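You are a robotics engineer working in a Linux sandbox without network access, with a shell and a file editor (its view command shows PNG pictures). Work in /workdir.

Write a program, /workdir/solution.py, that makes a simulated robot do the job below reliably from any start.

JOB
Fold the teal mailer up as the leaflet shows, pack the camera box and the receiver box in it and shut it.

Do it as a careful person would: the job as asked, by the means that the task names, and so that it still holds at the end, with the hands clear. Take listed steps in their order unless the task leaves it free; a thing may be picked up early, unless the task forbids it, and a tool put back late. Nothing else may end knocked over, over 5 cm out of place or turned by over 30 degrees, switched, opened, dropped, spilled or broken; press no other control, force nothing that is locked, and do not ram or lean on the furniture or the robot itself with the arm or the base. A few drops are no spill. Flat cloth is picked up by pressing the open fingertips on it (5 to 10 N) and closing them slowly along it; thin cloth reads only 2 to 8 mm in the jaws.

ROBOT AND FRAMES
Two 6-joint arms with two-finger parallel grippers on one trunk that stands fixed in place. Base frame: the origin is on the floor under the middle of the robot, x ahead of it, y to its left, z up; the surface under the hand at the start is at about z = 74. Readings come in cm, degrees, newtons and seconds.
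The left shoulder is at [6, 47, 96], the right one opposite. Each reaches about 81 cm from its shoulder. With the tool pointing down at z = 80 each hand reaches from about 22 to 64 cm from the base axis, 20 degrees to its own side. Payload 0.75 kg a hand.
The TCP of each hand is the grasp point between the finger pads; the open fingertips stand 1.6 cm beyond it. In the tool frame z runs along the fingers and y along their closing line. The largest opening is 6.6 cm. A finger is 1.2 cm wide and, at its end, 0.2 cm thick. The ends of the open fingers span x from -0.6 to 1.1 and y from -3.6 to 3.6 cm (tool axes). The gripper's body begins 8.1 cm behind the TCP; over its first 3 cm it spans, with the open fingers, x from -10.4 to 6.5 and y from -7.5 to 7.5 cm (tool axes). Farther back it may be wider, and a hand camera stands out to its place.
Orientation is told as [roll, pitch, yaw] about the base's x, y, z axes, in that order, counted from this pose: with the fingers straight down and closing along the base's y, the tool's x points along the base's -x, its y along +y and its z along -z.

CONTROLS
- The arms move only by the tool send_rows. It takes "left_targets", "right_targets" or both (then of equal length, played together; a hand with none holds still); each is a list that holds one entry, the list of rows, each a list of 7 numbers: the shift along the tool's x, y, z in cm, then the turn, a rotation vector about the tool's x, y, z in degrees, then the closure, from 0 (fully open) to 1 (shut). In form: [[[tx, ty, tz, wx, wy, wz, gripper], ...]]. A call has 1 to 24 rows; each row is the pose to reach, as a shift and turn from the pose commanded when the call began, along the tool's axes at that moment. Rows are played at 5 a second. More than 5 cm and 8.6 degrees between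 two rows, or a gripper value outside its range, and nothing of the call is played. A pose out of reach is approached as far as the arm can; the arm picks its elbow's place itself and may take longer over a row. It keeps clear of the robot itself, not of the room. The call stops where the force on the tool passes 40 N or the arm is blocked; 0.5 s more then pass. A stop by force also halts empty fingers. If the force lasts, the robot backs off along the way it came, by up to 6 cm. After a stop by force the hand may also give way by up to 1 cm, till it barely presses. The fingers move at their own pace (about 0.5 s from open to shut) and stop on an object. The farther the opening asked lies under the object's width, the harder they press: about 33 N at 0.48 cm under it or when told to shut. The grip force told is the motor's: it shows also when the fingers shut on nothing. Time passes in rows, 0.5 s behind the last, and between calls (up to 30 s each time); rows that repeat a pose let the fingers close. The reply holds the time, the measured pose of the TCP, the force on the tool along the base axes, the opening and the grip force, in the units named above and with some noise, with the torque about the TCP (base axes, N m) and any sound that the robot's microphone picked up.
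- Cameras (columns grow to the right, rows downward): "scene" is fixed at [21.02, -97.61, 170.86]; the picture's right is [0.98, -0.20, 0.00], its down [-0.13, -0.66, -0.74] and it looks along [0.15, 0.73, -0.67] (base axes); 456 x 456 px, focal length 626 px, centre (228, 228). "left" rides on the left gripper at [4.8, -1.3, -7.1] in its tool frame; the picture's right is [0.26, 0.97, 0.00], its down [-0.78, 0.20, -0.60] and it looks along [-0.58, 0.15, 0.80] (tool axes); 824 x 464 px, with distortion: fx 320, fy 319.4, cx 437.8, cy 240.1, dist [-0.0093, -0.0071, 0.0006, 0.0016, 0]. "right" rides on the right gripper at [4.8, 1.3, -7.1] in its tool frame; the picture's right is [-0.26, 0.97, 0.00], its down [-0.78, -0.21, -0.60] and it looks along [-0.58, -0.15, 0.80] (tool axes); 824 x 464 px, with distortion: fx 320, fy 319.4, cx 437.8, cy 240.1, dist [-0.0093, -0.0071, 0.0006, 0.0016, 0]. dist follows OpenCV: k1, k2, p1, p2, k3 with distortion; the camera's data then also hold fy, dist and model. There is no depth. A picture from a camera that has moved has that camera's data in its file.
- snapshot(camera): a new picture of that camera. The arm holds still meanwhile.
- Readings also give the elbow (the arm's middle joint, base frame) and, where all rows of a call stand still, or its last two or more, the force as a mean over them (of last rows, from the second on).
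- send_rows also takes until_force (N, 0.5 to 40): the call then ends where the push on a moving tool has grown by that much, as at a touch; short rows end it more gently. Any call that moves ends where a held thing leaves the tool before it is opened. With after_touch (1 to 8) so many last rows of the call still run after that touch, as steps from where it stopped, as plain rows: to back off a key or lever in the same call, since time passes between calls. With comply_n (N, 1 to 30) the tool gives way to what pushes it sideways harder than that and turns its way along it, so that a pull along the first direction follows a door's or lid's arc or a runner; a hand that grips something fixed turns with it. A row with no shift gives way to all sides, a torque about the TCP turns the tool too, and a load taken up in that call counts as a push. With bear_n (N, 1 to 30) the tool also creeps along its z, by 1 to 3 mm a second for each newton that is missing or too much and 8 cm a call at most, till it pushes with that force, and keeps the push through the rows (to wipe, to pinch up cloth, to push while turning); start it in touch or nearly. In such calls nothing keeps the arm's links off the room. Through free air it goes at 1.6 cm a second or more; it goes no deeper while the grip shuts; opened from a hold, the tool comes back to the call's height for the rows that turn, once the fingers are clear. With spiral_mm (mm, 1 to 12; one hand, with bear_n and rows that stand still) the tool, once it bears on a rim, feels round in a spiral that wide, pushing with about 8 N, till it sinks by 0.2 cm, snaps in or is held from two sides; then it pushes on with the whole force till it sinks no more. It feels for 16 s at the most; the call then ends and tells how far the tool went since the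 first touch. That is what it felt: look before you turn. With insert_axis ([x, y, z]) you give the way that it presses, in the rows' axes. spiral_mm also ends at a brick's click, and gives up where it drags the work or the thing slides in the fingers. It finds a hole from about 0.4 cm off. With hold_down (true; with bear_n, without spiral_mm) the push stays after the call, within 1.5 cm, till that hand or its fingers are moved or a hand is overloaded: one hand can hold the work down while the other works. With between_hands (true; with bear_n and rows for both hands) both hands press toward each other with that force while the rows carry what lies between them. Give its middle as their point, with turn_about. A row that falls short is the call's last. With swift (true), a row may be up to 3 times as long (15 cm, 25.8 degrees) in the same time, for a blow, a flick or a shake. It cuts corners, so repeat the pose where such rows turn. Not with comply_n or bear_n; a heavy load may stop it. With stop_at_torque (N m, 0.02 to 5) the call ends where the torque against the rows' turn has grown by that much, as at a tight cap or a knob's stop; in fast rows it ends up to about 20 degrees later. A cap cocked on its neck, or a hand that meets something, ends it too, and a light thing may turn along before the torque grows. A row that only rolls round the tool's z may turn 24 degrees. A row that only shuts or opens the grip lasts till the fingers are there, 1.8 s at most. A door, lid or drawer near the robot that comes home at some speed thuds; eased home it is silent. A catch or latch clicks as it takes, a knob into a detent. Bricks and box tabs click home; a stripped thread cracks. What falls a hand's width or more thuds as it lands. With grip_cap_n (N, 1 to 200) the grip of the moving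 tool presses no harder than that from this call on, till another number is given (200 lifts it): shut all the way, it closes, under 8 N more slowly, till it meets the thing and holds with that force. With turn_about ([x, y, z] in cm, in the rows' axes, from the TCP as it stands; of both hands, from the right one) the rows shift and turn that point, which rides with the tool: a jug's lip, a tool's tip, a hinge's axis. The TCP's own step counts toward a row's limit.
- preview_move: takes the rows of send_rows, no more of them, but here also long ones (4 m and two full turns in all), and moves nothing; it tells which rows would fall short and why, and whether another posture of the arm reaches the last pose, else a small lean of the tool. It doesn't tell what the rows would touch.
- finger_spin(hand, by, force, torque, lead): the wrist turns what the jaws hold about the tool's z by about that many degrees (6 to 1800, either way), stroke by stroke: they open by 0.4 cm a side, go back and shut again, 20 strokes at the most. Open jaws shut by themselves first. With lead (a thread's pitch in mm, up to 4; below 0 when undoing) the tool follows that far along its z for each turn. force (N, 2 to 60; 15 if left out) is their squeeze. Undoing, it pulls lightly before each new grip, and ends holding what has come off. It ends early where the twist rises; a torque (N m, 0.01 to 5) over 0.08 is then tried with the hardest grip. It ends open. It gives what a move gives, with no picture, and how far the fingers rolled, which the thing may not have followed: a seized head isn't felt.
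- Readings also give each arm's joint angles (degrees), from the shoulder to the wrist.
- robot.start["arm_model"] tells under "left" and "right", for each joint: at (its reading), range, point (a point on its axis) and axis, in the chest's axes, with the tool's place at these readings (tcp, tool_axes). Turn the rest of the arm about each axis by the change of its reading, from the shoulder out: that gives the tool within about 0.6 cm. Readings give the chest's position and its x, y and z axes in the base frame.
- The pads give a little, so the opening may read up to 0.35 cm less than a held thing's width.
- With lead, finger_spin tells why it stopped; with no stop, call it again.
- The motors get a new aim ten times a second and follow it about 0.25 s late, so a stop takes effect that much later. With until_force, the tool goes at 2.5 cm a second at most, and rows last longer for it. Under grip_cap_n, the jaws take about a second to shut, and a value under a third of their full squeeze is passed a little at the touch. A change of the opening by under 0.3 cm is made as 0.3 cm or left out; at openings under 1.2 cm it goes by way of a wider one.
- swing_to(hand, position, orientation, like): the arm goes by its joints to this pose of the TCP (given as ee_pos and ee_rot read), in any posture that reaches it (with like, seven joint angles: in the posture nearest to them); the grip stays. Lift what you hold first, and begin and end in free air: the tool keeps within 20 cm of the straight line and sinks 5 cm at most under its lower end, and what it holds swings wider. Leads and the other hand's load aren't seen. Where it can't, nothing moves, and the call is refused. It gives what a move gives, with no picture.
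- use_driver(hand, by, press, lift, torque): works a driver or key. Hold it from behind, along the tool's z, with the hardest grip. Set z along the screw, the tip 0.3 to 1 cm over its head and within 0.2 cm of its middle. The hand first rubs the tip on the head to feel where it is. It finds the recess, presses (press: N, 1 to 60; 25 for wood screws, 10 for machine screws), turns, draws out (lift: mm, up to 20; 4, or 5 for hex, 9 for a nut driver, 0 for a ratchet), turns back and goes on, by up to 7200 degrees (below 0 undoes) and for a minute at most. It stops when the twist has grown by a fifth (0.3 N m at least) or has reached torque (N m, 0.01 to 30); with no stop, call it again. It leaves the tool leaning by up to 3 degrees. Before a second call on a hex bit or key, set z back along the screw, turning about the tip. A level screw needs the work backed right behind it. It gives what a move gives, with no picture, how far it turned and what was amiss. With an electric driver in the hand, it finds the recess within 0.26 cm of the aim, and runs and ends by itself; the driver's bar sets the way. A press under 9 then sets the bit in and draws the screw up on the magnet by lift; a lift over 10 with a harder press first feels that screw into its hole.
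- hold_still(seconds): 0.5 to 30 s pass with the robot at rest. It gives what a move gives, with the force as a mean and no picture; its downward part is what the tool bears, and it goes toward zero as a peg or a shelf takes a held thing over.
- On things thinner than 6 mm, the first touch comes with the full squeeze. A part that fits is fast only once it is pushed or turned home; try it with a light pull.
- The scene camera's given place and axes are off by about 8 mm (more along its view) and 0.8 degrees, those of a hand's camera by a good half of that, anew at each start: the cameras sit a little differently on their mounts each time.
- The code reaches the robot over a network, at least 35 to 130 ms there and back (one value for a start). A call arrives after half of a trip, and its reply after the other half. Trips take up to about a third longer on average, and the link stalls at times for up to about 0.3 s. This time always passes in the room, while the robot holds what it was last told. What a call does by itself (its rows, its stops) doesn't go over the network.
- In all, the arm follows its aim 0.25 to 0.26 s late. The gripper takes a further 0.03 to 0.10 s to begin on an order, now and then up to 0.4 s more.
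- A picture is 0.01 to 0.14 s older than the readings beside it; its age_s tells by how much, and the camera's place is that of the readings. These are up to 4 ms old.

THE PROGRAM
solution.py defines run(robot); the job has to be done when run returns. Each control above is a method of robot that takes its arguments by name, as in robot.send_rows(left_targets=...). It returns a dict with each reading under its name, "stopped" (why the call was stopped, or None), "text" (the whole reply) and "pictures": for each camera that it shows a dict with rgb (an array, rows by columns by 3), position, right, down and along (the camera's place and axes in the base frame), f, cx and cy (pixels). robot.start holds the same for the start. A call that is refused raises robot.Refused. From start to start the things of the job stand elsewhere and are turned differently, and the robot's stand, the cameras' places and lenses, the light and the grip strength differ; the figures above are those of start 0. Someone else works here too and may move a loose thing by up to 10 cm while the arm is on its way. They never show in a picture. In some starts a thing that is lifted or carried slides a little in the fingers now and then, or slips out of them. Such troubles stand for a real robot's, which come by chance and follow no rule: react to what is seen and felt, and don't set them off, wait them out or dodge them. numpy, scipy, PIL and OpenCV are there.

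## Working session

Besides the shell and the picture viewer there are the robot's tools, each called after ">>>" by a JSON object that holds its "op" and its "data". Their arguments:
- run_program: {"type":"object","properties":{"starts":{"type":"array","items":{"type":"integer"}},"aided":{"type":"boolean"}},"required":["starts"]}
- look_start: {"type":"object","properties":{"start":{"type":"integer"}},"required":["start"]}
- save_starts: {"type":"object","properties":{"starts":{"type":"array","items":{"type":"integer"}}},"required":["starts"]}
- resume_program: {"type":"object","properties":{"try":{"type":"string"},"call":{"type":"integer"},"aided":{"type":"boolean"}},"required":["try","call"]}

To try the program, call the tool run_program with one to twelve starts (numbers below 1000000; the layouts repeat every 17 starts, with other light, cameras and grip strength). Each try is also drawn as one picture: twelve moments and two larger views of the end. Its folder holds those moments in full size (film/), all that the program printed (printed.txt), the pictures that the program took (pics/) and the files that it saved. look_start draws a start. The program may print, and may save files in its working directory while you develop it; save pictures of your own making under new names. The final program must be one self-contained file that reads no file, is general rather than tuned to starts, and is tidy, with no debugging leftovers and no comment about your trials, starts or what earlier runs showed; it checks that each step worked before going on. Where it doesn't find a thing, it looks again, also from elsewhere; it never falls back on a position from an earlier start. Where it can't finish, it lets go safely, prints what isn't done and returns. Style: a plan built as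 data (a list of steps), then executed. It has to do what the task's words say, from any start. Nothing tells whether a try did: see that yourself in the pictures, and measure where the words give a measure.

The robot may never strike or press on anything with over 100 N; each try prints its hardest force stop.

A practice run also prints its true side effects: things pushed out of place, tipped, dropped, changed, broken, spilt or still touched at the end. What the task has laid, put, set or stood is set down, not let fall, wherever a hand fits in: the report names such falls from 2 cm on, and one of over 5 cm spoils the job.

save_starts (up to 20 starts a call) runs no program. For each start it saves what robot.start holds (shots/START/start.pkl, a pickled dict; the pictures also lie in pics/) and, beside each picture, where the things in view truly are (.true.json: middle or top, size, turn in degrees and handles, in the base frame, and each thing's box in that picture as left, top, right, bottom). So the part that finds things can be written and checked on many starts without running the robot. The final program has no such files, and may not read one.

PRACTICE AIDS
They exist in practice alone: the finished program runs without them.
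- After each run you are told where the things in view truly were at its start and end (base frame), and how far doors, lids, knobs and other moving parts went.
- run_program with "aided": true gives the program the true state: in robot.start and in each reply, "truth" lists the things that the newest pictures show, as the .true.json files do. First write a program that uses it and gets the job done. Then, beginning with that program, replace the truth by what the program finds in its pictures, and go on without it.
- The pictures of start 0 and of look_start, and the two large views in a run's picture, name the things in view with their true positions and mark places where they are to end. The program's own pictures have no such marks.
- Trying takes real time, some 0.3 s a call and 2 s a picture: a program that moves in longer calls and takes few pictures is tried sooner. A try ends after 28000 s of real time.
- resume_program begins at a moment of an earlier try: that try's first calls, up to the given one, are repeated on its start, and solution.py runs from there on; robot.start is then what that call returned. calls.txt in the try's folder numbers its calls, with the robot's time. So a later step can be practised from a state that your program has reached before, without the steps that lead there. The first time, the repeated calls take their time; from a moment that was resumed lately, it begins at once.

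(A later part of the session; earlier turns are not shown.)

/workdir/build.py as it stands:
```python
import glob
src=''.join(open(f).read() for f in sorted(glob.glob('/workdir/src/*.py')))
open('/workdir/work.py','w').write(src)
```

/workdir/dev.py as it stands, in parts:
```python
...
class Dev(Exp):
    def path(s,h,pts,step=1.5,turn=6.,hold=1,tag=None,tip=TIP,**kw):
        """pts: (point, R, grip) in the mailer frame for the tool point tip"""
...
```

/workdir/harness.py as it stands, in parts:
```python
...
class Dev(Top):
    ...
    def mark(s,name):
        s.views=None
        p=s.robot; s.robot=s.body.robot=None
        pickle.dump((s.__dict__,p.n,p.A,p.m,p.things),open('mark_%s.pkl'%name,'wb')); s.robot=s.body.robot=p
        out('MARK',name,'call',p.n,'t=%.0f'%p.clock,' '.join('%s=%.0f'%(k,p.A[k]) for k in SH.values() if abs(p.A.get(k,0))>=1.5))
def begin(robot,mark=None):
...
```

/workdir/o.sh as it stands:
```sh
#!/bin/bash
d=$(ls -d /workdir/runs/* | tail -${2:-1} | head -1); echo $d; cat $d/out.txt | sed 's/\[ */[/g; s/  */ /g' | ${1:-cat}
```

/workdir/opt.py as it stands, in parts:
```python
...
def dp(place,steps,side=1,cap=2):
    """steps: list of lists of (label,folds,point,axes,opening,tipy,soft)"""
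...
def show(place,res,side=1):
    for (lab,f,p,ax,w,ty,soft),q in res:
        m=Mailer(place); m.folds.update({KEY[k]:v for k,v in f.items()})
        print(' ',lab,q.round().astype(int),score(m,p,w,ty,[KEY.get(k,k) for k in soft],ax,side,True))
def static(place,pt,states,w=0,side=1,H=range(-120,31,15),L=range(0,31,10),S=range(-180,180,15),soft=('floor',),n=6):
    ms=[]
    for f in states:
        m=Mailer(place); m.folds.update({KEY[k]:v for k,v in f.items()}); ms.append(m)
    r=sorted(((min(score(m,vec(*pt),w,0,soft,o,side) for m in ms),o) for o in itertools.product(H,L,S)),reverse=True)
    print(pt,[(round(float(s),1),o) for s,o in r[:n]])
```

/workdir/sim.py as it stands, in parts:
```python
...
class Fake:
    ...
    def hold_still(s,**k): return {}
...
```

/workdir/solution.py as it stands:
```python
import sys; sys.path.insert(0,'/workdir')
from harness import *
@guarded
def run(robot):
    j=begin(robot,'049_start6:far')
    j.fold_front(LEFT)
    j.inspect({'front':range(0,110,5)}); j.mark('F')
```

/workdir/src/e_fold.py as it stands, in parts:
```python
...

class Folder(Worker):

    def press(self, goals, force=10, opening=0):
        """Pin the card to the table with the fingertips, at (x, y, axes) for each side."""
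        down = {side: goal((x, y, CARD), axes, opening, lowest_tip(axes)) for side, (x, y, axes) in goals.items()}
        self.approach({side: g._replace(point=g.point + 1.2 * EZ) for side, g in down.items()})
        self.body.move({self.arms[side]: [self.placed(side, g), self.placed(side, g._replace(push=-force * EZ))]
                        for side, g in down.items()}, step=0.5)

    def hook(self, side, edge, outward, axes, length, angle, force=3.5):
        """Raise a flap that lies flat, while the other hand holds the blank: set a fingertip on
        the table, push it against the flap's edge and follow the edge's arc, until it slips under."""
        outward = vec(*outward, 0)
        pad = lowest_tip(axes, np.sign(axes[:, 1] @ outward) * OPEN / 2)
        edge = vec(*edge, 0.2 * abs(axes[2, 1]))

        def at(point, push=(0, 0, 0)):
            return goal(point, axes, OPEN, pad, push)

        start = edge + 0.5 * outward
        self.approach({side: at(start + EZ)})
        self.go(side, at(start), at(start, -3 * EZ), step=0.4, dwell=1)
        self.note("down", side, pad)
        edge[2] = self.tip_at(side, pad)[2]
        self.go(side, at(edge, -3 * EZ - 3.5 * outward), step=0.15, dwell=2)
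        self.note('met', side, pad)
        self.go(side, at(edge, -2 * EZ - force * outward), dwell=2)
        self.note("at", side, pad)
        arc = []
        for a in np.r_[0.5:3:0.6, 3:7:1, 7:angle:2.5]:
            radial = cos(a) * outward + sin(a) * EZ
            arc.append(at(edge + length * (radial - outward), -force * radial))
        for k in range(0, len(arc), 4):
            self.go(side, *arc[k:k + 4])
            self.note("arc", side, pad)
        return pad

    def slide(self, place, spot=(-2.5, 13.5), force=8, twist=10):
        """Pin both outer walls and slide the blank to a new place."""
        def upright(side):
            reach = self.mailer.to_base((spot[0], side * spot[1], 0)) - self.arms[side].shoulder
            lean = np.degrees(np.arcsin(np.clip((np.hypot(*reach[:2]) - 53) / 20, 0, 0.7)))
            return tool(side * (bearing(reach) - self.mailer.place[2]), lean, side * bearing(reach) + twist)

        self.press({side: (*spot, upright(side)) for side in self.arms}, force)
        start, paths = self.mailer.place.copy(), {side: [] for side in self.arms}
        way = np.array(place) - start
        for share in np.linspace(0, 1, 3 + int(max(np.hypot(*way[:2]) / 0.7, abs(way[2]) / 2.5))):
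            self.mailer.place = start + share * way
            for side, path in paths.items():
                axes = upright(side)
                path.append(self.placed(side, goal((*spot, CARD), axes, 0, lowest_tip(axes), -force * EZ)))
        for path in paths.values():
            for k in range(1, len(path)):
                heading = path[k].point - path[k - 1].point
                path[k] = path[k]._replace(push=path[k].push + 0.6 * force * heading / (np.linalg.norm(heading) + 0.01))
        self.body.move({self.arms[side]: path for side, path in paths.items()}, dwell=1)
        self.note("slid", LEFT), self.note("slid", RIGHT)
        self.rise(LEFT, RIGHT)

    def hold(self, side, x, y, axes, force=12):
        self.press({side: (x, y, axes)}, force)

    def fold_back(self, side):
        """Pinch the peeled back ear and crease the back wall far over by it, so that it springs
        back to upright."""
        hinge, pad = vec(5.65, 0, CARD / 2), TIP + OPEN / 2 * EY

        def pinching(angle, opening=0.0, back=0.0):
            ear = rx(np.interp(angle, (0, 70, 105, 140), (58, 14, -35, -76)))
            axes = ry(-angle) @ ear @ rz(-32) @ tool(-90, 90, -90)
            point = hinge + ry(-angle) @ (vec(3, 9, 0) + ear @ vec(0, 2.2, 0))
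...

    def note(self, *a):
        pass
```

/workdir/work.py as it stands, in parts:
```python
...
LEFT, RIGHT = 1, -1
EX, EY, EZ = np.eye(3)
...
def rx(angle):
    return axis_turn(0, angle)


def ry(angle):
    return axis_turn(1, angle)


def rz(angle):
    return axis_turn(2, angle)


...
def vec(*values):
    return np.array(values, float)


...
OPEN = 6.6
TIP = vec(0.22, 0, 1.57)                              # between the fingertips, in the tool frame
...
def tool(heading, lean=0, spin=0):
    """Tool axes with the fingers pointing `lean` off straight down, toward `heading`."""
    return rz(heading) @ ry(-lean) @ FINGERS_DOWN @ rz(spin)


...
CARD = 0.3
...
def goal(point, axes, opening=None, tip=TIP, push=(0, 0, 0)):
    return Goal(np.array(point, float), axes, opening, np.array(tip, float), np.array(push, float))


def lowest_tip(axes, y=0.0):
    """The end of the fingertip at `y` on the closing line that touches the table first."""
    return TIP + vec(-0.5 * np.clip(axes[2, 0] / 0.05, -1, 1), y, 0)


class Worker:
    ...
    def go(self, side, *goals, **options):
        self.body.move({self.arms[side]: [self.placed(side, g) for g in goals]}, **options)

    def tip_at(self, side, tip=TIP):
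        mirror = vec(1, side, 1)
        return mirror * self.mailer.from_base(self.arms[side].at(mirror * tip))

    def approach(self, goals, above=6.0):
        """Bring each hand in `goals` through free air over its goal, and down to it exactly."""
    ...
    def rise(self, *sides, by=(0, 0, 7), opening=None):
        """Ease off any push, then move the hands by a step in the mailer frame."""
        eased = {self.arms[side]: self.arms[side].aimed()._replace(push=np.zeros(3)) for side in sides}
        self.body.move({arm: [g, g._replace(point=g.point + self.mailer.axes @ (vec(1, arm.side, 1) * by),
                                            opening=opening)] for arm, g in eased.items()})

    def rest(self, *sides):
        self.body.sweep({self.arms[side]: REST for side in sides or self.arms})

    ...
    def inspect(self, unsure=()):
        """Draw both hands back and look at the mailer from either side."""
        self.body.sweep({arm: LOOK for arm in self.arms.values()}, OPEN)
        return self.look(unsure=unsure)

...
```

```bash
cd /workdir; python3 - <<'E'
s=open('src/e_fold.py').read()
a=s.index("    def hook("); b=s.index("    def slide(")
s=s[:a]+'''    def hook(self, side, x, y, axes, length, angle, force=3.5):
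        """Raise a flap that lies flat with its edge at y, while the other hand holds the blank: set
        a fingertip on the table, push it against the edge and follow the edge's arc."""
        pad = lowest_tip(axes, np.sign(axes[1, 1]) * OPEN / 2)
        edge = vec(x, y, 0.2 * abs(axes[2, 1]))

        def at(point, push=(0, 0, 0)):
            return goal(point, axes, OPEN, pad, push)

        start = edge + 0.5 * EY
        self.approach({side: at(start + EZ)})
        self.go(side, at(start), at(start, -3 * EZ), step=0.4, dwell=1)
        self.note("down", side, pad)
        edge[2] = self.tip_at(side, pad)[2]
        self.go(side, at(edge, -2 * EZ - force * EY), at(edge, -force * EY), step=0.15, dwell=2)
        self.note("at", side, pad)
        arc = [at(edge + length * (rx(a) @ EY - EY), -force * rx(a) @ EY)
               for a in np.degrees(np.r_[0.05:0.3:0.05, 0.3:0.7:0.1, 0.7:np.radians(angle) * length:0.25] / length)]
        for k in range(0, len(arc), 7):
            self.go(side, *arc[k:k + 7])
            self.note("arc", side, pad)
        return pad

'''+s[b:]
a=s.index("    def fold_back("); b=s.index("    def note(")
s=s[:a]+'''    def fold_wall(self, side, wall):
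        """Pinch an ear of the front or back wall and crease the wall far over by it, so that it
        springs back to upright."""
        end, slant, ear_path, holder = WALL_FOLDS[wall]
        hinge = vec(5.65 * end, 0, CARD / 2)

        def pinching(angle, opening=0.0, back=0.0):
            ear = ry(-end * angle) @ rx(np.interp(angle, *ear_path))
            axes = ear @ rz(slant) @ tool(-90, 90, -90)
            point = hinge + ry(-end * angle) @ vec(3 * end, 9, 0) + 2.2 * ear[:, 1]
            return goal(point - back * axes[:, 2], axes, opening, TIP + max(opening - 0.8, 0) / 2 * EY)

        self.hold(-side, *holder)
        pad = self.hook(side, 8.4 * end, 14.15, pinching(0).axes, 5.15, 42)
        self.mailer.folds[wall + " ear", side] = ear_path[1][0]
        self.go(side, pinching(0, OPEN), step=0.5, dwell=1)
        self.note("open", side, pad)
        assert self.robot.m is None or self.robot.A.get('LFe' if end < 0 else 'LBe', 50) > 30
        self.go(side, pinching(0, 0.8), pinching(0), step=0.4, dwell=2)
        self.note("shut", side)
        self.rise(-side)
        self.rest(-side)
        last = 0
        for stop in (30, 90, 125, 145, 155, 165):
            self.mailer.folds[wall] = stop
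            self.mailer.folds[wall + " ear", side] = np.interp(stop, *ear_path)
            self.go(side, *[pinching(a) for a in np.arange(stop, last, -5)[::-1]], dwell=1)
            self.note("up %d" % stop, side)
            last = stop
        self.mailer.folds[wall], self.mailer.folds[wall + " ear", side] = 90, 0
        self.go(side, *[pinching(a) for a in range(160, 89, -5)], dwell=1)
        self.note("back", side)
        self.go(side, pinching(90)._replace(opening=2.5), pinching(90, back=7)._replace(opening=2.5))
        self.note("off", side)

'''+s[b:]
s=s.replace("class Folder(Worker):\n",'''WALL_FOLDS = {
    "back": (1, -32, ((0, 70, 105, 140), (58, 14, -35, -76)), (2.5, 4, tool(-90, 10))),
    "front": (-1, 38, ((0, 15, 30, 50, 75, 100, 125, 145, 162), (73, 78, 75, 60, 30, -5, -25, -40, -50)),
              (-3.5, 6, tool(-90, 10))),
}


class Folder(Worker):
''')
open('src/e_fold.py','w').write(s)
E
python3 build.py; sed -i "s/j.fold_front(LEFT)/j.fold_wall(LEFT,'front')/; s/{'front':range(0,110,5)}/{'front':range(0,110,5),('front ear',1):range(-30,40,5)}/" solution.py; python3 sim.py
```

```text
['fold_wall:817', 'run:6'] {'l finger-LFe': 0.3} [ 54  29 105  -3  30  62]
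['fold_wall:817', 'run:6'] {'l finger-LFe': 0.1, 'l table': 1.6} [ 31  37 114  85  47  37]
['fold_wall:817', 'run:6'] {'l table': 1.3} [ 34  35 114  80  40  92]
['fold_wall:821', 'run:6'] {'l finger-LFe': 0.4, 'l table': 1.3} [ 31  37 114  85  47  37]
['fold_wall:823', 'run:6'] {'l table': 1.6} [ 23  28 119  75  51  41]
calls 24 rows 248
```

>>> {"op": "resume_program", "data": {"try": "049_start6", "call": 120, "aided": true}}

```text
start 6: the program ran to its end; ended at 267 s after 32 calls; force stops 0; side effects: none; picture: runs/054_start6/film.png
truly, at the start (base frame, cm): teal mailer middle [33.6, 1.6, 74.1], turned -104.0 degrees; camera box middle [30.4, 32.8, 75.0], turned 107.0 degrees; teal mailer inside top [34.0, 1.5, 74.3], turned -104.0 degrees; receiver box middle [32.2, -37.0, 74.9], turned 0.0 degrees; teal mailer right wall top middle [29.7, -13.9, 74.1], turned to 0.0 degrees (shut 90.0, open 0.0); teal mailer right outer wall middle [30.5, -10.5, 74.1], turned to -0.0 degrees (shut 90.0, open 0.0); teal mailer right inner wall middle [28.8, -17.2, 74.1], turned to 0.0 degrees (shut 90.0, open 0.0); teal mailer right back ear middle [39.2, -11.7, 74.1], turned to 0.0 degrees (shut 90.0, open 0.0); teal mailer right front ear middle [22.4, -7.4, 74.1], turned to -0.0 degrees (shut 90.0, open 0.0); teal mailer left outer wall middle [36.7, 13.7, 74.1], turned to -0.0 degrees (shut 90.0, open 0.0); teal mailer left front ear middle [28.0, 14.9, 74.1], turned to -0.0 degrees (shut 90.0, open 0.0); teal mailer left wall top middle [37.5, 17.1, 74.1], turned to 0.0 degrees (shut 90.0, open 0.0); teal mailer right lid wing middle [48.0, -12.9, 74.1], turned to 0.0 degrees (shut 90.0, open 0.0); teal mailer back wall middle [42.1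, -0.6, 74.1], turned to -0.0 degrees (shut 90.0, open 0.0); teal mailer left inner wall middle [38.4, 20.4, 74.1], turned to 0.0 degrees (shut 90.0, open 0.0); teal mailer front wall middle [25.1, 3.8, 74.1], turned to 0.0 degrees (shut 90.0, open 0.0)
truly, at the end (base frame, cm): teal mailer middle [40.3, -0.5, 74.1], turned -95.0 degrees; camera box middle [30.4, 32.8, 75.0], turned 107.0 degrees; teal mailer inside top [40.7, -0.5, 74.3], turned -95.0 degrees; receiver box middle [32.2, -37.0, 74.9], turned 0.0 degrees; teal mailer right lid wing middle [48.5, -11.7, 85.5], turned to 0.3 degrees (shut 90.0, open 0.0); teal mailer right front ear middle [33.1, -11.4, 77.1], turned to -8.1 degrees (shut 90.0, open 0.0); teal mailer left front ear middle [35.3, 11.5, 77.1], turned to 1.5 degrees (shut 90.0, open 0.0); teal mailer left lid wing middle [50.2, 9.3, 85.5], turned to 1.3 degrees (shut 90.0, open 0.0); teal mailer tuck flap middle [51.7, -1.4, 93.4], turned to -0.0 degrees (shut 90.0, open 0.0); teal mailer right inner wall middle [38.8, -19.8, 74.2], turned to -0.2 degrees (shut 90.0, open 0.0); teal mailer right wall top middle [39.1, -16.4, 74.2], turned to -0.1 degrees (shut 90.0, open 0.0); teal mailer left inner wall middle [41.9, 18.9, 74.4], turned to 0.8 degrees (shut 90.0, open 0.0); teal mailer right outer wall middle [39.3, -12.9, 74.2], turned to 0.3 degrees (shut 90.0, open 0.0); teal mailer right back ear middle [46.1, -12.5, 77.0], turned to -3.5 degrees (shut 90.0, open 0.0); teal mailer left wall top middle [41.6, 15.5, 74.2], turned to 1.1 degrees (shut 90.0, open 0.0); teal mailer lid middle [49.4, -1.2, 85.4], turned to 0.1 degrees (shut 90.0, open 0.0)
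truly, parts that move: teal mailer right wall top turns from 90 (shut) to 0 (open) degrees: 0 at the start, -0.1 to 0.5 on the way, -0.1 at the end; teal mailer right outer wall turns from 90 (shut) to 0 (open) degrees: -0 at the start, -1.1 to 0.3 on the way, 0.3 at the end; teal mailer right inner wall turns from 90 (shut) to 0 (open) degrees: 0 at the start, -0.2 to 0 on the way, -0.2 at the end; teal mailer right back ear turns from 90 (shut) to 0 (open) degrees: 0 at the start, -3.5 to 0 on the way, -3.5 at the end; teal mailer right front ear turns from 90 (shut) to 0 (open) degrees: -0 at the start, -22.6 to 0.1 on the way, -8.1 at the end; teal mailer left outer wall turns from 90 (shut) to 0 (open) degrees: -0 at the start, -0 to 2.6 on the way, 0.7 at the end; teal mailer left front ear turns from 90 (shut) to 0 (open) degrees: -0 at the start, -43.8 to 74.8 on the way, 1.5 at the end; teal mailer left wall top turns from 90 (shut) to 0 (open) degrees: 0 at the start, 0 to 4.5 on the way, 1.1 at the end
```

```bash
cd /workdir; ./o.sh
```

```text
/workdir/runs/054_start6
129 down l tip[-8.5 14.6 0.2] e[-0.1 -0. 0.2] F[-6 6 15] w6.61/0 B=72 Lid=0
130 at l tip[-8.6 14. 0.3] e[-0.3 -0.2 0. ] F[-3 8 4] w6.61/1 
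131 arc l tip[-8.6 14. 0.3] e[-0.2 -0.2 -0.3] F[0 0 -6] w6.61/0 
132 arc l tip[-8.6 13.9 1.6] e[-0.2 -0. -0.4] F[0 2 -6] w6.61/0 LFe=15 M=(41.4,0.0,74.1,0.0,0)
133 arc l tip[-8.6 13.2 3.1] e[-0.2 0.2 -0.4] F[1 2 -6] w6.61/0 LFe=34
134 arc l tip[-8.6 13. 3.3] e[-0.2 0.1 -0.3] F[1 1 -5] w6.61/0 LFe=37
135 open l tip[-8.8 10.3 1.8] e[0.2 0.3 -0.1] F[-1 7 2] w6.61/0 LFe=61
136 shut l tip[-8.8 9.4 2.3] e[-0.1 -0.2 0. ] F[5 -9 -2] w0.21/28 LFe=71 F=1 M=(41.3,0.0,74.2,0.0,0)
139 up 30 l tip[-7.4 9.3 3.6] e[-0.2 -0.3 0.1] F[-5 4 3] w0.21/28 LFe=75 F=18 LBe=-15 M=(42.0,0.0,74.4,0.0,2)
141 up 90 l tip[-5.2 10.9 3.5] e[0.1 -0.3 0.3] F[4 -4 -3] w0.21/28 LFe=15 B=74 F=86 LBe=-21 M=(42.6,0.8,74.2,6.0,0)
142 up 125 l tip[-4.4 11.1 3.3] e[0.3 0.1 0.1] F[0 1 -3] w0.17/27 LFe=-20 F=122 LBe=-20 M=(42.5,0.9,74.2,6.0,0)
143 up 145 l tip[-3.8 10.9 3.2] e[0.2 0.2 0.2] F[-5 4 4] w0.17/29 RFe=-5 LFe=-36 F=139 M=(42.5,0.8,74.2,5.0,0)
144 up 155 l tip[-3.6 10.3 3.2] e[0. -0.2 0.3] F[-5 3 5] w0.21/28 RFe=-14 LFe=-41 F=144 LBe=-19 M=(43.0,0.6,74.2,7.0,0)
145 up 165 l tip[-3.4 9.9 3.1] e[-0.2 -0.6 0.5] F[-6 2 8] w0.24/28 RFe=-23 LFe=-44 F=147 M=(43.6,0.4,74.2,10.0,0)
147 back l tip[-5.6 10.9 3.4] e[-0.3 -0.2 0.2] F[-5 2 7] w0.17/28 Ro=-1 RFe=-8 Lo=3 LFe=3 Lt=2 F=91 LBe=-13 M=(40.3,-0.5,75.0,-5.0,4)
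148 off l tip[-4.6 16.8 7.3] e[-0.2 0.1 -0.2] F[6 -2 -4] w2.48/0 Ro=0 Lo=1 LFe=2 Lt=1 B=73 F=83 LBe=-18 M=(40.3,-0.5,74.1,-5.0,0)
152 look [39.8 -0.6 -4.8] d [-0.5 -0.1 0.2] n 421 F=76/83 B=73/73 Lid=1/0 LFe=0/2 LBe=-18/-18 0.4s
MARK F call 152 t=0 LFe=2 RFe=-8 LBe=-18 RBe=-4 F=83 B=73
```

```bash
cd /workdir
cat > t9.py <<'E'
from opt import *
O=list(itertools.product(range(-180,46,15),(10,20,30,40,50),(-90,-45,0,45,90)))
for x0 in (38,):
  place=(x0,0,0)
  for wall,end,k,th in (('F',-1,'LFe',80),('B',1,'LBe',75)):
    steps=[]
    for e in (-10,30,70,100,130,158):
        ear=ry(-end*th)@rx(e); p=vec(5.65*end,0,.15)+ry(-end*th)@vec(2*end,9,0)+3.3*ear[:,1]-.65*ear[:,2]
        f=dict(F=80,B=75,LFe=85 if wall=='B' else 0,LBe=-10); f[k]=e
        steps.append([((e,o),f,p,tool(*o),0,0,[]) for o in O])
    print(x0,wall); show(place,dp(place,steps,cap=1.2))
E
time python3 t9.py
```

```text
38 F
cost 0.0
  (-10, (-105, 50, 0)) [  33   35  120   86   47 -147] {'table': 1.7, 'LFe': 1.4}
  (30, (-105, 50, 0)) [  31   36  116   81   48 -142] {'LFe': 1.3}
  (70, (-105, 50, 0)) [  32   38  111   78   49 -138] {}
  (100, (-105, 50, 0)) [  33   39  107   78   48 -135] {'LBe': 2.0, 'Lw': 1.8}
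  (130, (-105, 50, 0)) [  36   40  106   79   47 -133] {'LBe': 1.5}
  (158, (-105, 50, 0)) [  38   40  106   81   46 -134] {'LFe': 1.5}
38 B
cost 0.3
  (-10, (-60, 50, -45)) [  33   38  114  131   27 -107] {'table': 1.1, 'LBe': 1.4, 'Li': 1.7}
  (30, (-60, 50, -45)) [  35   35  118  136   28 -111] {'table': 1.7, 'LBe': 0.9}
  (70, (-60, 50, -45)) [  39   34  120  142   27 -114] {}
  (100, (-60, 50, -45)) [  41   34  118  144   25 -114] {}
  (130, (-60, 50, -45)) [  43   36  115  145   23 -113] {'LFe': 1.2}
  (158, (-60, 50, -45)) [  43   38  111  142   21 -110] {'table': 1.8, 'F': 1.7, 'LFe': 0.8, 'Lw': 0.9}
real	0m21.081s
user	0m20.809s
sys	0m0.140s
```

```bash
cd /workdir; cat > t10.py <<'E'
from opt import *
S=[dict(F=80,B=70),dict(F=88,B=90,RFe=90,RBe=90,Ro=90,Rt=90,Ri=90)]
for x0 in (36,39):
  for pt in ((-1,5,.3),(-1.5,3,.3)): static((x0,0,0),pt,S,side=-1,H=range(-105,1,15),L=(5,12,19),S=range(-180,180,15),n=4)
E
python3 t10.py
```

```text
(-1, 5, 0.3) [(1.0, (0, 12, -180)), (0.7, (0, 5, -180)), (0.7, (-15, 5, 165)), (0.6, (0, 12, 165))]
(-1.5, 3, 0.3) [(1.2, (0, 5, -180)), (1.2, (-15, 5, 165)), (1.1, (-30, 5, 150)), (1.0, (-45, 5, 135))]
(-1, 5, 0.3) [(1.0, (0, 12, -180)), (0.7, (0, 5, -180)), (0.7, (-15, 5, 165)), (0.6, (0, 12, 165))]
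(-1.5, 3, 0.3) [(1.2, (0, 5, -180)), (1.2, (-15, 5, 165)), (1.1, (-30, 5, 150)), (1.0, (-45, 5, 135))]
```

```bash
cd /workdir; python3 - <<'E'
s=open('src/e_fold.py').read()
s=s.replace("for stop in (30, 90, 125, 145, 155, 165):","for stop in (30, 90, 125, 150):").replace("range(160, 89, -5)","range(145, 89, -5)")
b=s.index("    def note(")
s=s[:b]+'''    def fold_ear(self, side, wall):
        """Push an ear far round with the shut fingers, so that it springs back to square."""
        end, headings, spin = EAR_PUSHES[wall]
        standing = ry(-end * self.mailer.folds[wall])

        def pushing(angle, back=0.0):
            ear, axes = standing @ rx(angle), tool(np.interp(angle, (0, 70), headings), 50, spin)
            root = vec(5.65 * end, 0, CARD / 2) + standing @ vec(2.2 * end, 9, 0)
            return goal(root + 3.3 * ear[:, 1] - 0.5 * ear[:, 2] - back * axes[:, 2], axes, 0)

        first = min(self.mailer.folds[wall + " ear", side], 60) - 25
        self.approach({side: pushing(first, 5)}, above=3)
        last = first
        for stop in (40, 90, 130, 150, 162):
            self.mailer.folds[wall + " ear", side] = stop
            self.go(side, *[pushing(a) for a in np.arange(stop, last - 1, -10)[::-1]], dwell=1)
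            self.note("ear %d" % stop, side)
            last = stop
        self.robot.hold_still(seconds=5)
        self.mailer.folds[wall + " ear", side] = 88
        self.go(side, *[pushing(a) for a in range(150, 59, -10)], pushing(60, 6))
        self.note("off")

'''+s[b:]
s=s.replace("\n\nclass Folder(Worker):\n",'''EAR_PUSHES = {"back": (1, (-95, -60), -45), "front": (-1, (-80, -105), 0)}
ON_FLOOR = (-1.5, 5, tool(0, 10, 180))


class Folder(Worker):
''')
open('src/e_fold.py','w').write(s)
E
python3 build.py; cat > solution.py <<'E'
import sys; sys.path.insert(0,'/workdir')
from harness import *
@guarded
def run(robot):
    j=begin(robot,'054_start6:F')
    j.slide((38,0,0),twist=70); j.inspect({'front':range(60,100,5)}); j.mark('FB')
    for side in (LEFT,RIGHT):
        j.hold(-side,*ON_FLOOR)
        for wall in ('back','front'): j.fold_ear(side,wall)
        j.rise(-side,by=(0,0,10))
        j.inspect({(w+' ear',side):range(40,120,5) for w in ('front','back')})
    j.mark('ears')
E
python3 sim.py
```

```text
['slide:786', 'run:6'] {'l rail-Lw': 0.5} [ 50  38  95  -2  46 -21] [ 48  37  95   1  45 -20]
['fold_ear:843', 'run:9'] {'l table': 1.8} [ 31  37 113 103  33 -95]
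['fold_ear:843', 'run:9'] {'l cam-LFe': 1.0} [  43   36  114  141   22 -112]
['fold_ear:843', 'run:9'] {'l cam-LFe': 1.0} [  44   37  111  139   21 -110]
['fold_ear:843', 'run:9'] {'l mount-Lw': 1.0, 'hands': 3.9} [  43   38  109  138   20 -108]
['fold_ear:848', 'run:9'] {'l finger-LBe': -0.0, 'l cam-LFe': 1.0} [  32   24  127  119   29 -103]
['fold_ear:848', 'run:9'] {'l finger-LFe': 0.1} [  26   28  118   72   50 -136]
['fold_ear:843', 'run:9'] {'r table': 2.1} [ 30  37 113 107  32 -94]
['fold_ear:843', 'run:9'] {'r cam-RFe': 1.0} [  42   36  114  145   21 -111]
['fold_ear:843', 'run:9'] {'r cam-RFe': 1.1} [  42   37  111  143   20 -109]
['fold_ear:843', 'run:9'] {'r mount-Rw': 1.0} [  42   38  109  142   19 -107]
['fold_ear:848', 'run:9'] {'r finger-RBe': -0.0, 'r cam-RFe': 1.0} [  31   24  127  122   28 -101]
['fold_ear:848', 'run:9'] {'r finger-RFe': 0.1} [  25   28  118   76   49 -135]
calls 48 rows 390
```

>>> {"op": "resume_program", "data": {"try": "054_start6", "call": 152, "aided": true}}

```text
start 6: the program ran to its end; ended at 406 s after 71 calls; force stops 0; side effects: none; picture: runs/055_start6/film.png
truly, at the start (base frame, cm): teal mailer middle [33.6, 1.6, 74.1], turned -104.0 degrees; camera box middle [30.4, 32.8, 75.0], turned 107.0 degrees; teal mailer inside top [34.0, 1.5, 74.3], turned -104.0 degrees; receiver box middle [32.2, -37.0, 74.9], turned 0.0 degrees; teal mailer right wall top middle [29.7, -13.9, 74.1], turned to 0.0 degrees (shut 90.0, open 0.0); teal mailer right outer wall middle [30.5, -10.5, 74.1], turned to -0.0 degrees (shut 90.0, open 0.0); teal mailer right inner wall middle [28.8, -17.2, 74.1], turned to 0.0 degrees (shut 90.0, open 0.0); teal mailer right back ear middle [39.2, -11.7, 74.1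], turned to 0.0 degrees (shut 90.0, open 0.0); teal mailer right front ear middle [22.4, -7.4, 74.1], turned to -0.0 degrees (shut 90.0, open 0.0); teal mailer left outer wall middle [36.7, 13.7, 74.1], turned to -0.0 degrees (shut 90.0, open 0.0); teal mailer left front ear middle [28.0, 14.9, 74.1], turned to -0.0 degrees (shut 90.0, open 0.0); teal mailer left wall top middle [37.5, 17.1, 74.1], turned to 0.0 degrees (shut 90.0, open 0.0); teal mailer right lid wing middle [48.0, -12.9, 74.1], turned to 0.0 degrees (shut 90.0, open 0.0); teal mailer back wall middle [42.1, -0.6, 74.1], turned to -0.0 degrees (shut 90.0, open 0.0); teal mailer left inner wall middle [38.4, 20.4, 74.1], turned to 0.0 degrees (shut 90.0, open 0.0); teal mailer front wall middle [25.1, 3.8, 74.1], turned to 0.0 degrees (shut 90.0, open 0.0)
truly, at the end (base frame, cm): teal mailer middle [38.5, 0.1, 74.2], turned -91.0 degrees; camera box middle [30.4, 32.8, 75.0], turned 107.0 degrees; teal mailer inside top [38.9, 0.1, 74.3], turned -91.0 degrees; receiver box middle [32.2, -37.0, 74.9], turned 0.0 degrees; teal mailer left front ear middle [34.3, 9.3, 77.8], turned to 87.2 degrees (shut 90.0, open 0.0); teal mailer right front ear middle [34.1, -8.9, 77.8], turned to 88.8 degrees (shut 90.0, open 0.0); teal mailer right lid wing middle [50.0, -10.6, 84.4], turned to 0.3 degrees (shut 90.0, open 0.0); teal mailer left lid wing middle [50.2, 10.5, 84.4], turned to 1.2 degrees (shut 90.0, open 0.0); teal mailer right inner wall middle [38.2, -19.3, 74.2], turned to -0.1 degrees (shut 90.0, open 0.0); teal mailer left inner wall middle [38.7, 19.5, 74.2], turned to 0.7 degrees (shut 90.0, open 0.0); teal mailer right back ear middle [43.4, -8.9, 78.0], turned to 91.8 degrees (shut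 90.0, open 0.0); teal mailer left back ear middle [43.6, 9.1, 78.0], turned to 88.3 degrees (shut 90.0, open 0.0); teal mailer right wall top middle [38.3, -15.9, 74.2], turned to 0.5 degrees (shut 90.0, open 0.0); teal mailer left wall top middle [38.7, 16.1, 74.2], turned to 0.8 degrees (shut 90.0, open 0.0); teal mailer left outer wall middle [38.7, 12.6, 74.2], turned to 0.0 degrees (shut 90.0, open 0.0); teal mailer right outer wall middle [38.3, -12.4, 74.1], turned to -0.0 degrees (shut 90.0, open 0.0)
truly, parts that move: teal mailer right wall top turns from 90 (shut) to 0 (open) degrees: 0 at the start, -0.1 to 0.6 on the way, 0.5 at the end; teal mailer right outer wall turns from 90 (shut) to 0 (open) degrees: -0 at the start, -1.1 to 0.3 on the way, -0 at the end; teal mailer right inner wall turns from 90 (shut) to 0 (open) degrees: 0 at the start, -0.2 to 0 on the way, -0.1 at the end; teal mailer right back ear turns from 90 (shut) to 0 (open) degrees: 0 at the start, -3.5 to 157.2 on the way, 91.8 at the end; teal mailer right front ear turns from 90 (shut) to 0 (open) degrees: -0 at the start, -22.6 to 152 on the way, 88.8 at the end; teal mailer left outer wall turns from 90 (shut) to 0 (open) degrees: -0 at the start, -0.1 to 2.6 on the way, 0 at the end; teal mailer left front ear turns from 90 (shut) to 0 (open) degrees: -0 at the start, -43.8 to 149.5 on the way, 87.2 at the end; teal mailer left wall top turns from 90 (shut) to 0 (open) degrees: 0 at the start, 0 to 4.5 on the way, 0.8 at the end
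```

```bash
cd /workdir; ./o.sh
```

```text
/workdir/runs/055_start6
159 slid l tip[-2.6 13.6 0.4] e[-0.1 0.1 0.1] F[9 -4 8] w0.00/21 Rt=1 Lo=0 LFe=1 F=82 LBe=-24 M=(38.6,0.1,74.2,-1.0,0)
159 slid r tip[-2.9 13.5 0.3] e[-0.4 0. -0. ] F[8 -3 6] w0.00/22 
164 look [38. 0. -1.] d [-0.6 -0.1 -0. ] n 417 F=76/82 B=76/73 Lid=0/0 LFe=1/1 LBe=-24/-24 0.2s
MARK FB call 164 t=0 RFe=-8 LBe=-24 RBe=-4 F=82 B=73
171 ear 40 l tip[4.6 12.1 2.4] e[0.1 0.3 -0.3] F[6 -1 -6] w0.00/22 LBe=39 M=(38.5,0.1,74.1,-1.0,0)
172 ear 90 l tip[3.1 10. 2.9] e[0.2 0.5 -0.2] F[-2 4 -1] w0.00/22 Rt=0 RBe=-3 LBe=74
173 ear 130 l tip[3.4 7.5 2.8] e[0. 0.3 -0.1] F[-4 4 2] w0.00/22 B=68 LBe=119
174 ear 150 l tip[4. 6.5 2.7] e[-0.1 0.1 -0.1] F[-4 5 4] w0.00/22 B=64 LBe=139
175 ear 162 l tip[4.4 6. 2.7] e[-0.3 -0. 0. ] F[-5 5 4] w0.00/22 B=63 LBe=150
177 off B=62 LBe=88
181 ear 40 l tip[-4.6 11.8 2.6] e[-0.1 -0.1 -0.1] F[-4 3 4] w0.00/21 LFe=37 F=86
182 ear 90 l tip[-3. 9.8 3. ] e[0. 0.3 -0.1] F[-5 5 4] w0.00/21 LFe=80
183 ear 130 l tip[-3.1 7.6 2.9] e[0.3 0.4 -0.1] F[-3 4 5] w0.00/22 LFe=118 F=75
184 ear 150 l tip[-3.7 6.7 2.8] e[0.4 0.3 0. ] F[2 1 2] w0.00/22 LFe=136 F=72
185 ear 162 l tip[-4.5 6.4 2.5] e[0.2 0.4 -0.1] F[3 1 1] w0.00/21 LFe=148 F=70
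187 off LFe=87
192 look [38. -0.1 -1. ] d [-0.5 -0.2 0. ] n 350 F=71/70 B=62/62 Lid=-0/0 LFe=31/87 LBe=89/88 0.3s
201 ear 40 r tip[5.3 12.5 2.5] e[0.1 0.6 -0.4] F[4 -1 -7] w0.00/22 RBe=34 B=70 M=(38.5,0.0,74.1,-1.0,0)
202 ear 90 r tip[3.9 9.9 3.5] e[0.2 0.4 -0.2] F[-1 5 -2] w0.00/22 RBe=78 B=66
203 ear 130 r tip[4. 7.5 3.4] e[-0.1 0.2 0. ] F[-4 4 3] w0.00/22 RBe=125 B=63
204 ear 150 r tip[4.7 6.6 3. ] e[-0.1 0.2 -0. ] F[-5 5 3] w0.00/21 RBe=144 B=60
205 ear 162 r tip[5.1 6.2 2.8] e[-0.3 0.2 -0. ] F[-4 4 3] w0.00/22 RBe=156
207 off RBe=92
212 ear 40 r tip[-5. 12. 2.8] e[-0.2 0.2 -0. ] F[-5 3 2] w0.00/22 RFe=27 F=92
213 ear 90 r tip[-3.3 9.8 3.3] e[-0. 0.3 -0. ] F[-5 5 3] w0.00/22 RFe=85 F=86
214 ear 130 r tip[-3.6 7.4 3.2] e[0.1 0.1 0. ] F[-3 4 3] w0.00/21 RFe=125 F=73
215 ear 150 r tip[-4.1 6.5 3. ] e[0.3 0.2 0.1] F[0 3 3] w0.00/22 RFe=140 F=71
216 ear 162 r tip[-4.7 6.3 2.7] e[0.3 0.2 0. ] F[2 1 2] w0.00/22 RFe=151 F=70
218 off RFe=89
223 look [37.9 -0. -1. ] d [-0.6 -0.1 0. ] n 383 F=70/70 B=59/60 Lid=0/-0 LFe=32/87 LBe=89/88 RFe=56/89 RBe=63/92 0.3s
MARK ears call 223 t=0 LFe=87 RFe=89 LBe=88 RBe=92 F=70 B=60
```

```bash
cd /workdir
python3 - <<'E'
s=open('src/e_fold.py').read()
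b=s.index("    def note(")
s=s[:b]+'''    def roll_wall(self, side):
        """Raise a side wall and roll its inner half down over the ears, until the tabs click."""
        x = -1.0

        def shape(outer, bend):
            self.mailer.folds.update({("outer", side): outer, ("top", side): bend / 2, ("inner", side): bend / 2})

        def on_inner(outer, bend, reach):
            shape(outer, bend)
            ridge = vec(x, 9.33, CARD / 2) + 6.3 * rx(outer) @ EY + 0.67 * rx(outer + bend / 2) @ EY
            return ridge + rx(outer + bend) @ vec(0, reach, -CARD / 2)

        axes = tool(-90, 20, 90)
        pad = self.hook(side, x, 22.43, axes, 10, 20)
        for outer, bend in ((25, 10), (45, 20), (65, 25)):
            self.go(side, goal(on_inner(outer, bend, 4.8), axes, OPEN, pad), step=0.8, dwell=1)
            self.note("raise", side, pad)
        self.go(side, goal(on_inner(30, 10, 5), axes, OPEN, pad), goal((x, 22, 12), axes, OPEN, pad))
        self.note("off")
        self.mark("raised")
        self.roll_rest(side)

    def roll_rest(self, side):
        x = -1.0

        def shape(outer, bend):
            self.mailer.folds.update({("outer", side): outer, ("top", side): bend / 2, ("inner", side): bend / 2})

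        def on_inner(outer, bend, reach):
            shape(outer, bend)
            ridge = vec(x, 9.33, CARD / 2) + 6.3 * rx(outer) @ EY + 0.67 * rx(outer + bend / 2) @ EY
            return ridge + rx(outer + bend) @ vec(0, reach, -CARD / 2)

        def leading(point, lean, opening):
            return goal(point, tool(-90, lean, 90), opening, TIP + opening / 2 * EY * np.sign(tool(-90, lean, 90)[1, 1]) * -1)

        self.go(side, leading((x, 24.5, 11), 40, 0), leading((x, 23.5, 4), 50, 0), leading((x, 19, 4), 50, 0))
        for outer, bend, reach, lean, opening in ((50, 15, 3.5, 50, 0), (70, 20, 3.5, 45, 0), (88, 25, 3.5, 40, 0), (90, 50, 3.8, 25, 0), (90, 72, 4.2, 8, 0),
                                                 (90, 78, 4.2, 0, OPEN), (90, 100, 4.2, 0, OPEN), (90, 120, 4.2, 0, 6), (90, 140, 4.2, 0, 4.8),
                                                 (90, 160, 4.2, 0, 3.2), (90, 175, 4.2, 0, 1.8), (90, 182, 4.2, 0, 0.9)):
            g = leading(on_inner(outer, bend, reach), lean, opening)
            self.go(side, g, step=0.8, dwell=1)
            self.note("roll %d %d" % (outer, bend), side, g.tip)
            if bend == 50:
                self.rise(-side, by=(0, 3, 12))
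                self.rest(-side)
        self.go(side, g._replace(opening=0.3), dwell=3)
        self.note("squeeze", side)
        self.go(side, goal((x, 9, 2.5), g.axes, 2.5), goal((x, 9, 10), g.axes, 2.5))
        self.note("off")

'''+s[b:]
open('src/e_fold.py','w').write(s)
E
python3 build.py; cat > solution.py <<'E'
import sys; sys.path.insert(0,'/workdir')
from harness import *
@guarded
def run(robot):
    j=begin(robot,'055_start6:ears')
    j.mailer.folds.update({(w+' ear',s):88 for w in ('front','back') for s in (1,-1)})
    j.hold(RIGHT,*ON_FLOOR)
    j.roll_wall(LEFT)
    j.inspect()
E
python3 sim.py
```

```text
['roll_wall:864', 'run:8'] {'l lim5': -2.3} [  33   26  116   32   30 -177]
['roll_wall:864', 'run:8'] {'l lim5': -4.1} [  33   28  116   34   29 -179]
['roll_wall:864', 'run:8'] {'l lim5': -3.8} [  34   28  116   33   29 -178]
['roll_wall:864', 'run:8'] {'l lim5': -3.0} [  34   28  116   33   29 -177]
['roll_wall:864', 'run:8'] {'l lim5': -2.1} [  34   26  115   31   31 -175]
['roll_wall:864', 'run:8'] {'l lim5': 0.6} [  35   24  115   28   33 -171]
['roll_wall:866', 'run:8'] {'l lim5': 5.1} [  37   22  111   25   37 -164]
['roll_wall:871', 'run:8'] {'l lim5': 0.1, 'l jump': 347.7} [ 21  31 124  84  46 124]
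['roll_wall:871', 'run:8'] {'l lim5': 3.7} [ 40  24 108  57  35 171]
['roll_wall:871', 'run:8'] {'l jump': 347.3, 'l lim5': -0.9, 'hands': 3.7} [  47   28   96   25   40 -153]
['roll_wall:871', 'run:8'] {'hands': 3.7} [  55   29   83   -8   60 -118]
['roll_wall:871', 'run:8'] {'l finger-Lo': 0.5, 'l finger-Lt': 0.5, 'l finger-Li': 0.3} [  52   41   83   -2   54 -130]
['roll_wall:871', 'run:8'] {'l finger-LFe': 0.2, 'l finger-Lo': 0.1, 'l finger-Lt': 0.2, 'l finger-Li': -0.1} [  52   41   84   -2   54 -130]
['roll_wall:871', 'run:8'] {'l finger-LFe': -0.1, 'l finger-Lo': -0.1, 'l finger-Lt': 0.2, 'l finger-Li': 0.1} [  52   41   84   -2   54 -130]
calls 32 rows 248
```

```bash
cd /workdir; python3 - <<'E'
s=open('src/e_fold.py').read()
s=s.replace("axes = tool(-90, 20, 90)","axes = tool(-90, 25, -90)").replace("((25, 10), (45, 20), (65, 25))","((25, 10), (45, 20), (60, 25))")
s=s.replace("""            return goal(point, tool(-90, lean, 90), opening, TIP + opening / 2 * EY * np.sign(tool(-90, lean, 90)[1, 1]) * -1)""",
"""            return goal(point, tool(-90, lean, np.interp(lean, (8, 40), (90, 0))), opening, TIP + opening / 2 * EY)""")
s=s.replace("""        self.go(side, leading((x, 24.5, 11), 40, 0), leading((x, 23.5, 4), 50, 0), leading((x, 19, 4), 50, 0))""",
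"""        self.approach({side: leading((x, 23.5, 4), 50, 0)}, above=8)
        self.go(side, leading((x, 19, 4), 50, 0))""")
open('src/e_fold.py','w').write(s)
E
python3 build.py; python3 -c "
from work import *
print(tool(-90,0,90)[:,1].round(2))"; python3 sim.py
```

```text
[ 0. -1.  0.]
['roll_wall:871', 'run:8'] {'hands': 3.3} [  47   28   95   24   41 -105]
['roll_wall:871', 'run:8'] {'hands': 3.3} [  55   29   83   -8   60 -118]
['roll_wall:871', 'run:8'] {'l finger-Lo': 0.5, 'l finger-Lt': 0.5, 'l finger-Li': 0.3} [  52   41   83   -2   54 -130]
['roll_wall:871', 'run:8'] {'l finger-LFe': 0.2, 'l finger-Lo': 0.1, 'l finger-Lt': 0.2, 'l finger-Li': -0.1} [  52   41   84   -2   54 -130]
['roll_wall:871', 'run:8'] {'l finger-LFe': -0.1, 'l finger-Lo': -0.1, 'l finger-Lt': 0.2, 'l finger-Li': 0.1} [  52   41   84   -2   54 -130]
calls 34 rows 256
```

>>> {"op": "resume_program", "data": {"try": "055_start6", "call": 223, "aided": true}}

```text
start 6: the program ran to its end; ended at 482 s after 43 calls; force stops 0; side effects: none; picture: runs/056_start6/film.png
truly, at the start (base frame, cm): teal mailer middle [33.6, 1.6, 74.1], turned -104.0 degrees; camera box middle [30.4, 32.8, 75.0], turned 107.0 degrees; teal mailer inside top [34.0, 1.5, 74.3], turned -104.0 degrees; receiver box middle [32.2, -37.0, 74.9], turned 0.0 degrees; teal mailer right wall top middle [29.7, -13.9, 74.1], turned to 0.0 degrees (shut 90.0, open 0.0); teal mailer right outer wall middle [30.5, -10.5, 74.1], turned to -0.0 degrees (shut 90.0, open 0.0); teal mailer right inner wall middle [28.8, -17.2, 74.1], turned to 0.0 degrees (shut 90.0, open 0.0); teal mailer right back ear middle [39.2, -11.7, 74.1], turned to 0.0 degrees (shut 90.0, open 0.0); teal mailer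 right front ear middle [22.4, -7.4, 74.1], turned to -0.0 degrees (shut 90.0, open 0.0); teal mailer left outer wall middle [36.7, 13.7, 74.1], turned to -0.0 degrees (shut 90.0, open 0.0); teal mailer left front ear middle [28.0, 14.9, 74.1], turned to -0.0 degrees (shut 90.0, open 0.0); teal mailer left wall top middle [37.5, 17.1, 74.1], turned to 0.0 degrees (shut 90.0, open 0.0); teal mailer right lid wing middle [48.0, -12.9, 74.1], turned to 0.0 degrees (shut 90.0, open 0.0); teal mailer back wall middle [42.1, -0.6, 74.1], turned to -0.0 degrees (shut 90.0, open 0.0); teal mailer left inner wall middle [38.4, 20.4, 74.1], turned to 0.0 degrees (shut 90.0, open 0.0); teal mailer front wall middle [25.1, 3.8, 74.1], turned to 0.0 degrees (shut 90.0, open 0.0)
truly, at the end (base frame, cm): teal mailer middle [41.4, -15.8, 74.2], turned -76.0 degrees; camera box middle [30.4, 32.8, 75.0], turned 107.0 degrees; teal mailer inside top [41.8, -15.7, 74.3], turned -76.0 degrees; receiver box middle [32.2, -37.0, 74.9], turned 0.0 degrees; teal mailer front wall middle [34.8, -17.5, 77.1], turned to 68.3 degrees (shut 90.0, open 0.0); teal mailer right front ear middle [39.4, -25.7, 77.9], turned to 88.2 degrees (shut 90.0, open 0.0); teal mailer tuck flap middle [56.1, -12.0, 91.8], turned to -0.0 degrees (shut 90.0, open 0.0); teal mailer left front ear middle [34.9, -8.0, 77.9], turned to 86.6 degrees (shut 90.0, open 0.0); teal mailer lid middle [52.3, -13.0, 84.5], turned to -0.1 degrees (shut 90.0, open 0.0); teal mailer right lid wing middle [55.0, -23.2, 84.6], turned to 0.2 degrees (shut 90.0, open 0.0); teal mailer left inner wall middle [37.3, 0.3, 81.1], turned to 0.4 degrees (shut 90.0, open 0.0); teal mailer right back ear middle [48.4, -23.2, 78.0],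 turned to 91.4 degrees (shut 90.0, open 0.0); teal mailer left wall top middle [37.9, -2.1, 78.7], turned to 0.3 degrees (shut 90.0, open 0.0); teal mailer left lid wing middle [49.7, -2.8, 84.6], turned to 1.1 degrees (shut 90.0, open 0.0); teal mailer left back ear middle [43.9, -5.8, 78.0], turned to 87.8 degrees (shut 90.0, open 0.0); teal mailer left outer wall middle [38.5, -4.5, 76.3], turned to 43.6 degrees (shut 90.0, open 0.0)
truly, parts that move: teal mailer right wall top turns from 90 (shut) to 0 (open) degrees: 0 at the start, -0.1 to 0.6 on the way, 0.5 at the end; teal mailer right outer wall turns from 90 (shut) to 0 (open) degrees: -0 at the start, -0.1 to 0.3 on the way, 0.1 at the end; teal mailer right inner wall turns from 90 (shut) to 0 (open) degrees: 0 at the start, -0.2 to 0 on the way, -0.1 at the end; teal mailer right back ear turns from 90 (shut) to 0 (open) degrees: 0 at the start, -3.5 to 157.2 on the way, 91.4 at the end; teal mailer right front ear turns from 90 (shut) to 0 (open) degrees: -0 at the start, -8.1 to 152 on the way, 88.2 at the end; teal mailer left outer wall turns from 90 (shut) to 0 (open) degrees: -0 at the start, -0.1 to 98.9 on the way, 43.6 at the end; teal mailer left front ear turns from 90 (shut) to 0 (open) degrees: -0 at the start, -0 to 149.5 on the way, 86.6 at the end; teal mailer left wall top turns from 90 (shut) to 0 (open) degrees: 0 at the start, 0 to 13 on the way, 0.3 at the end
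```

```bash
cd /workdir; ./o.sh
```

```text
/workdir/runs/056_start6
234 down l tip[-1.3 23.1 0.1] e[-0.2 0.2 0.1] F[-6 4 13] w6.51/0 M=(38.5,0.1,74.1,-1.0,0)
235 at l tip[-1.1 22.2 0.3] e[-0.1 -0.3 0.1] F[-3 4 3] w6.61/0 Lo=1
236 arc l tip[-1.1 22.1 0.5] e[-0.2 -0.3 -0.1] F[0 1 -5] w6.61/1 Lo=2
237 arc l tip[-1.2 22. 1.8] e[-0.2 -0.3 -0. ] F[1 1 -5] w6.61/0 Lo=6 Lt=3 Li=3
238 arc l tip[-1.2 21.7 3.4] e[-0.2 -0.2 -0.2] F[2 2 -6] w6.61/0 Lo=10 Lt=6 Li=5
239 raise l tip[-1. 20.2 5.5] e[0.1 0.5 -0.3] F[3 1 -4] w6.61/0 Lo=17 Lt=12 Li=11
240 raise l tip[-1. 16.7 9.3] e[0. 0.4 -0.2] F[0 1 -6] w6.61/0 Lo=43 Lt=9 Li=8
241 raise l tip[-0.9 13.6 11. ] e[0.1 0.3 -0.1] F[-5 5 2] w6.61/0 Lo=62 Lt=8 Li=7
242 off Lo=27 Lt=1 Li=1
MARK raised call 242 t=438 Lo=27 LFe=87 RFe=89 LBe=88 RBe=92 F=70 B=60
247 roll 50 15 l tip[-1. 15.6 8.5] e[-0. 0.2 -0.1] F[2 -1 -5] w0.00/22 Lo=54 Lt=4 Li=3
248 roll 70 20 l tip[-0.9 12. 10.1] e[0.1 0.3 -0.1] F[2 0 -5] w0.00/22 Lo=75
249 roll 88 25 l tip[-0.8 8.6 10.3] e[0.2 0.4 -0.1] F[-4 5 2] w0.00/22 Lo=92 LFe=96 Lt=6 Li=5 LBe=94
250 roll 90 50 l tip[-0.6 6.8 9.6] e[0.4 0.6 0. ] F[-3 6 4] w0.00/22 Lo=99 LFe=118 Lt=13 Li=11 F=69 LBe=107
253 roll 90 72 l tip[-1. 5.1 8.3] e[0. 0.1 -0.1] F[-5 7 1] w0.00/22 RFe=88 Lo=47 LFe=87 Lt=1 B=61 Li=1 F=68 LBe=88 M=(40.7,-13.3,74.1,13.0,0)
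254 roll 90 78 l tip[-1.1 4.9 7.8] e[-0.1 0.1 -0.2] F[1 0 2] w6.54/0 RBe=91 B=62 M=(41.1,-14.9,74.2,14.0,0)
255 roll 90 100 l tip[-1. 4.8 6.3] e[-0. 0.1 0. ] F[1 0 2] w6.54/0 Lo=46 M=(41.3,-15.3,74.1,14.0,0)
256 roll 90 120 l tip[-1.1 5.2 4.9] e[-0.1 0.2 0.1] F[1 0 3] w5.95/0 Lo=44 Lt=0 Li=0 M=(41.4,-15.8,74.2,14.0,0)
257 roll 90 140 l tip[-1.2 6. 3.6] e[-0.2 0.1 0.1] F[1 -1 3] w4.76/0 
258 roll 90 160 l tip[-1.1 7.2 2.7] e[-0.1 0.1 -0. ] F[-1 0 3] w3.18/0 
259 roll 90 175 l tip[-1.1 8.3 2.2] e[-0.1 0.2 -0.1] F[1 -2 2] w1.78/0 
260 roll 90 182 l tip[-1.1 8.8 2.2] e[-0.1 0.2 -0. ] F[-2 2 2] w0.94/0 
261 squeeze l tip[-1.1 9.3 2. ] e[-0.1 0.2 -0.2] F[2 -2 1] w0.28/0 
262 off 
266 look [40.8 -15.9 14.2] d [-0.6 -0.1 0.2] n 256 F=68/68 B=61/62 Lid=0/-0 LFe=91/87 LBe=89/88 Lo=93/44 Lt=92/0 Li=91/0 RFe=88/88 RBe=92/91 0.4s
```

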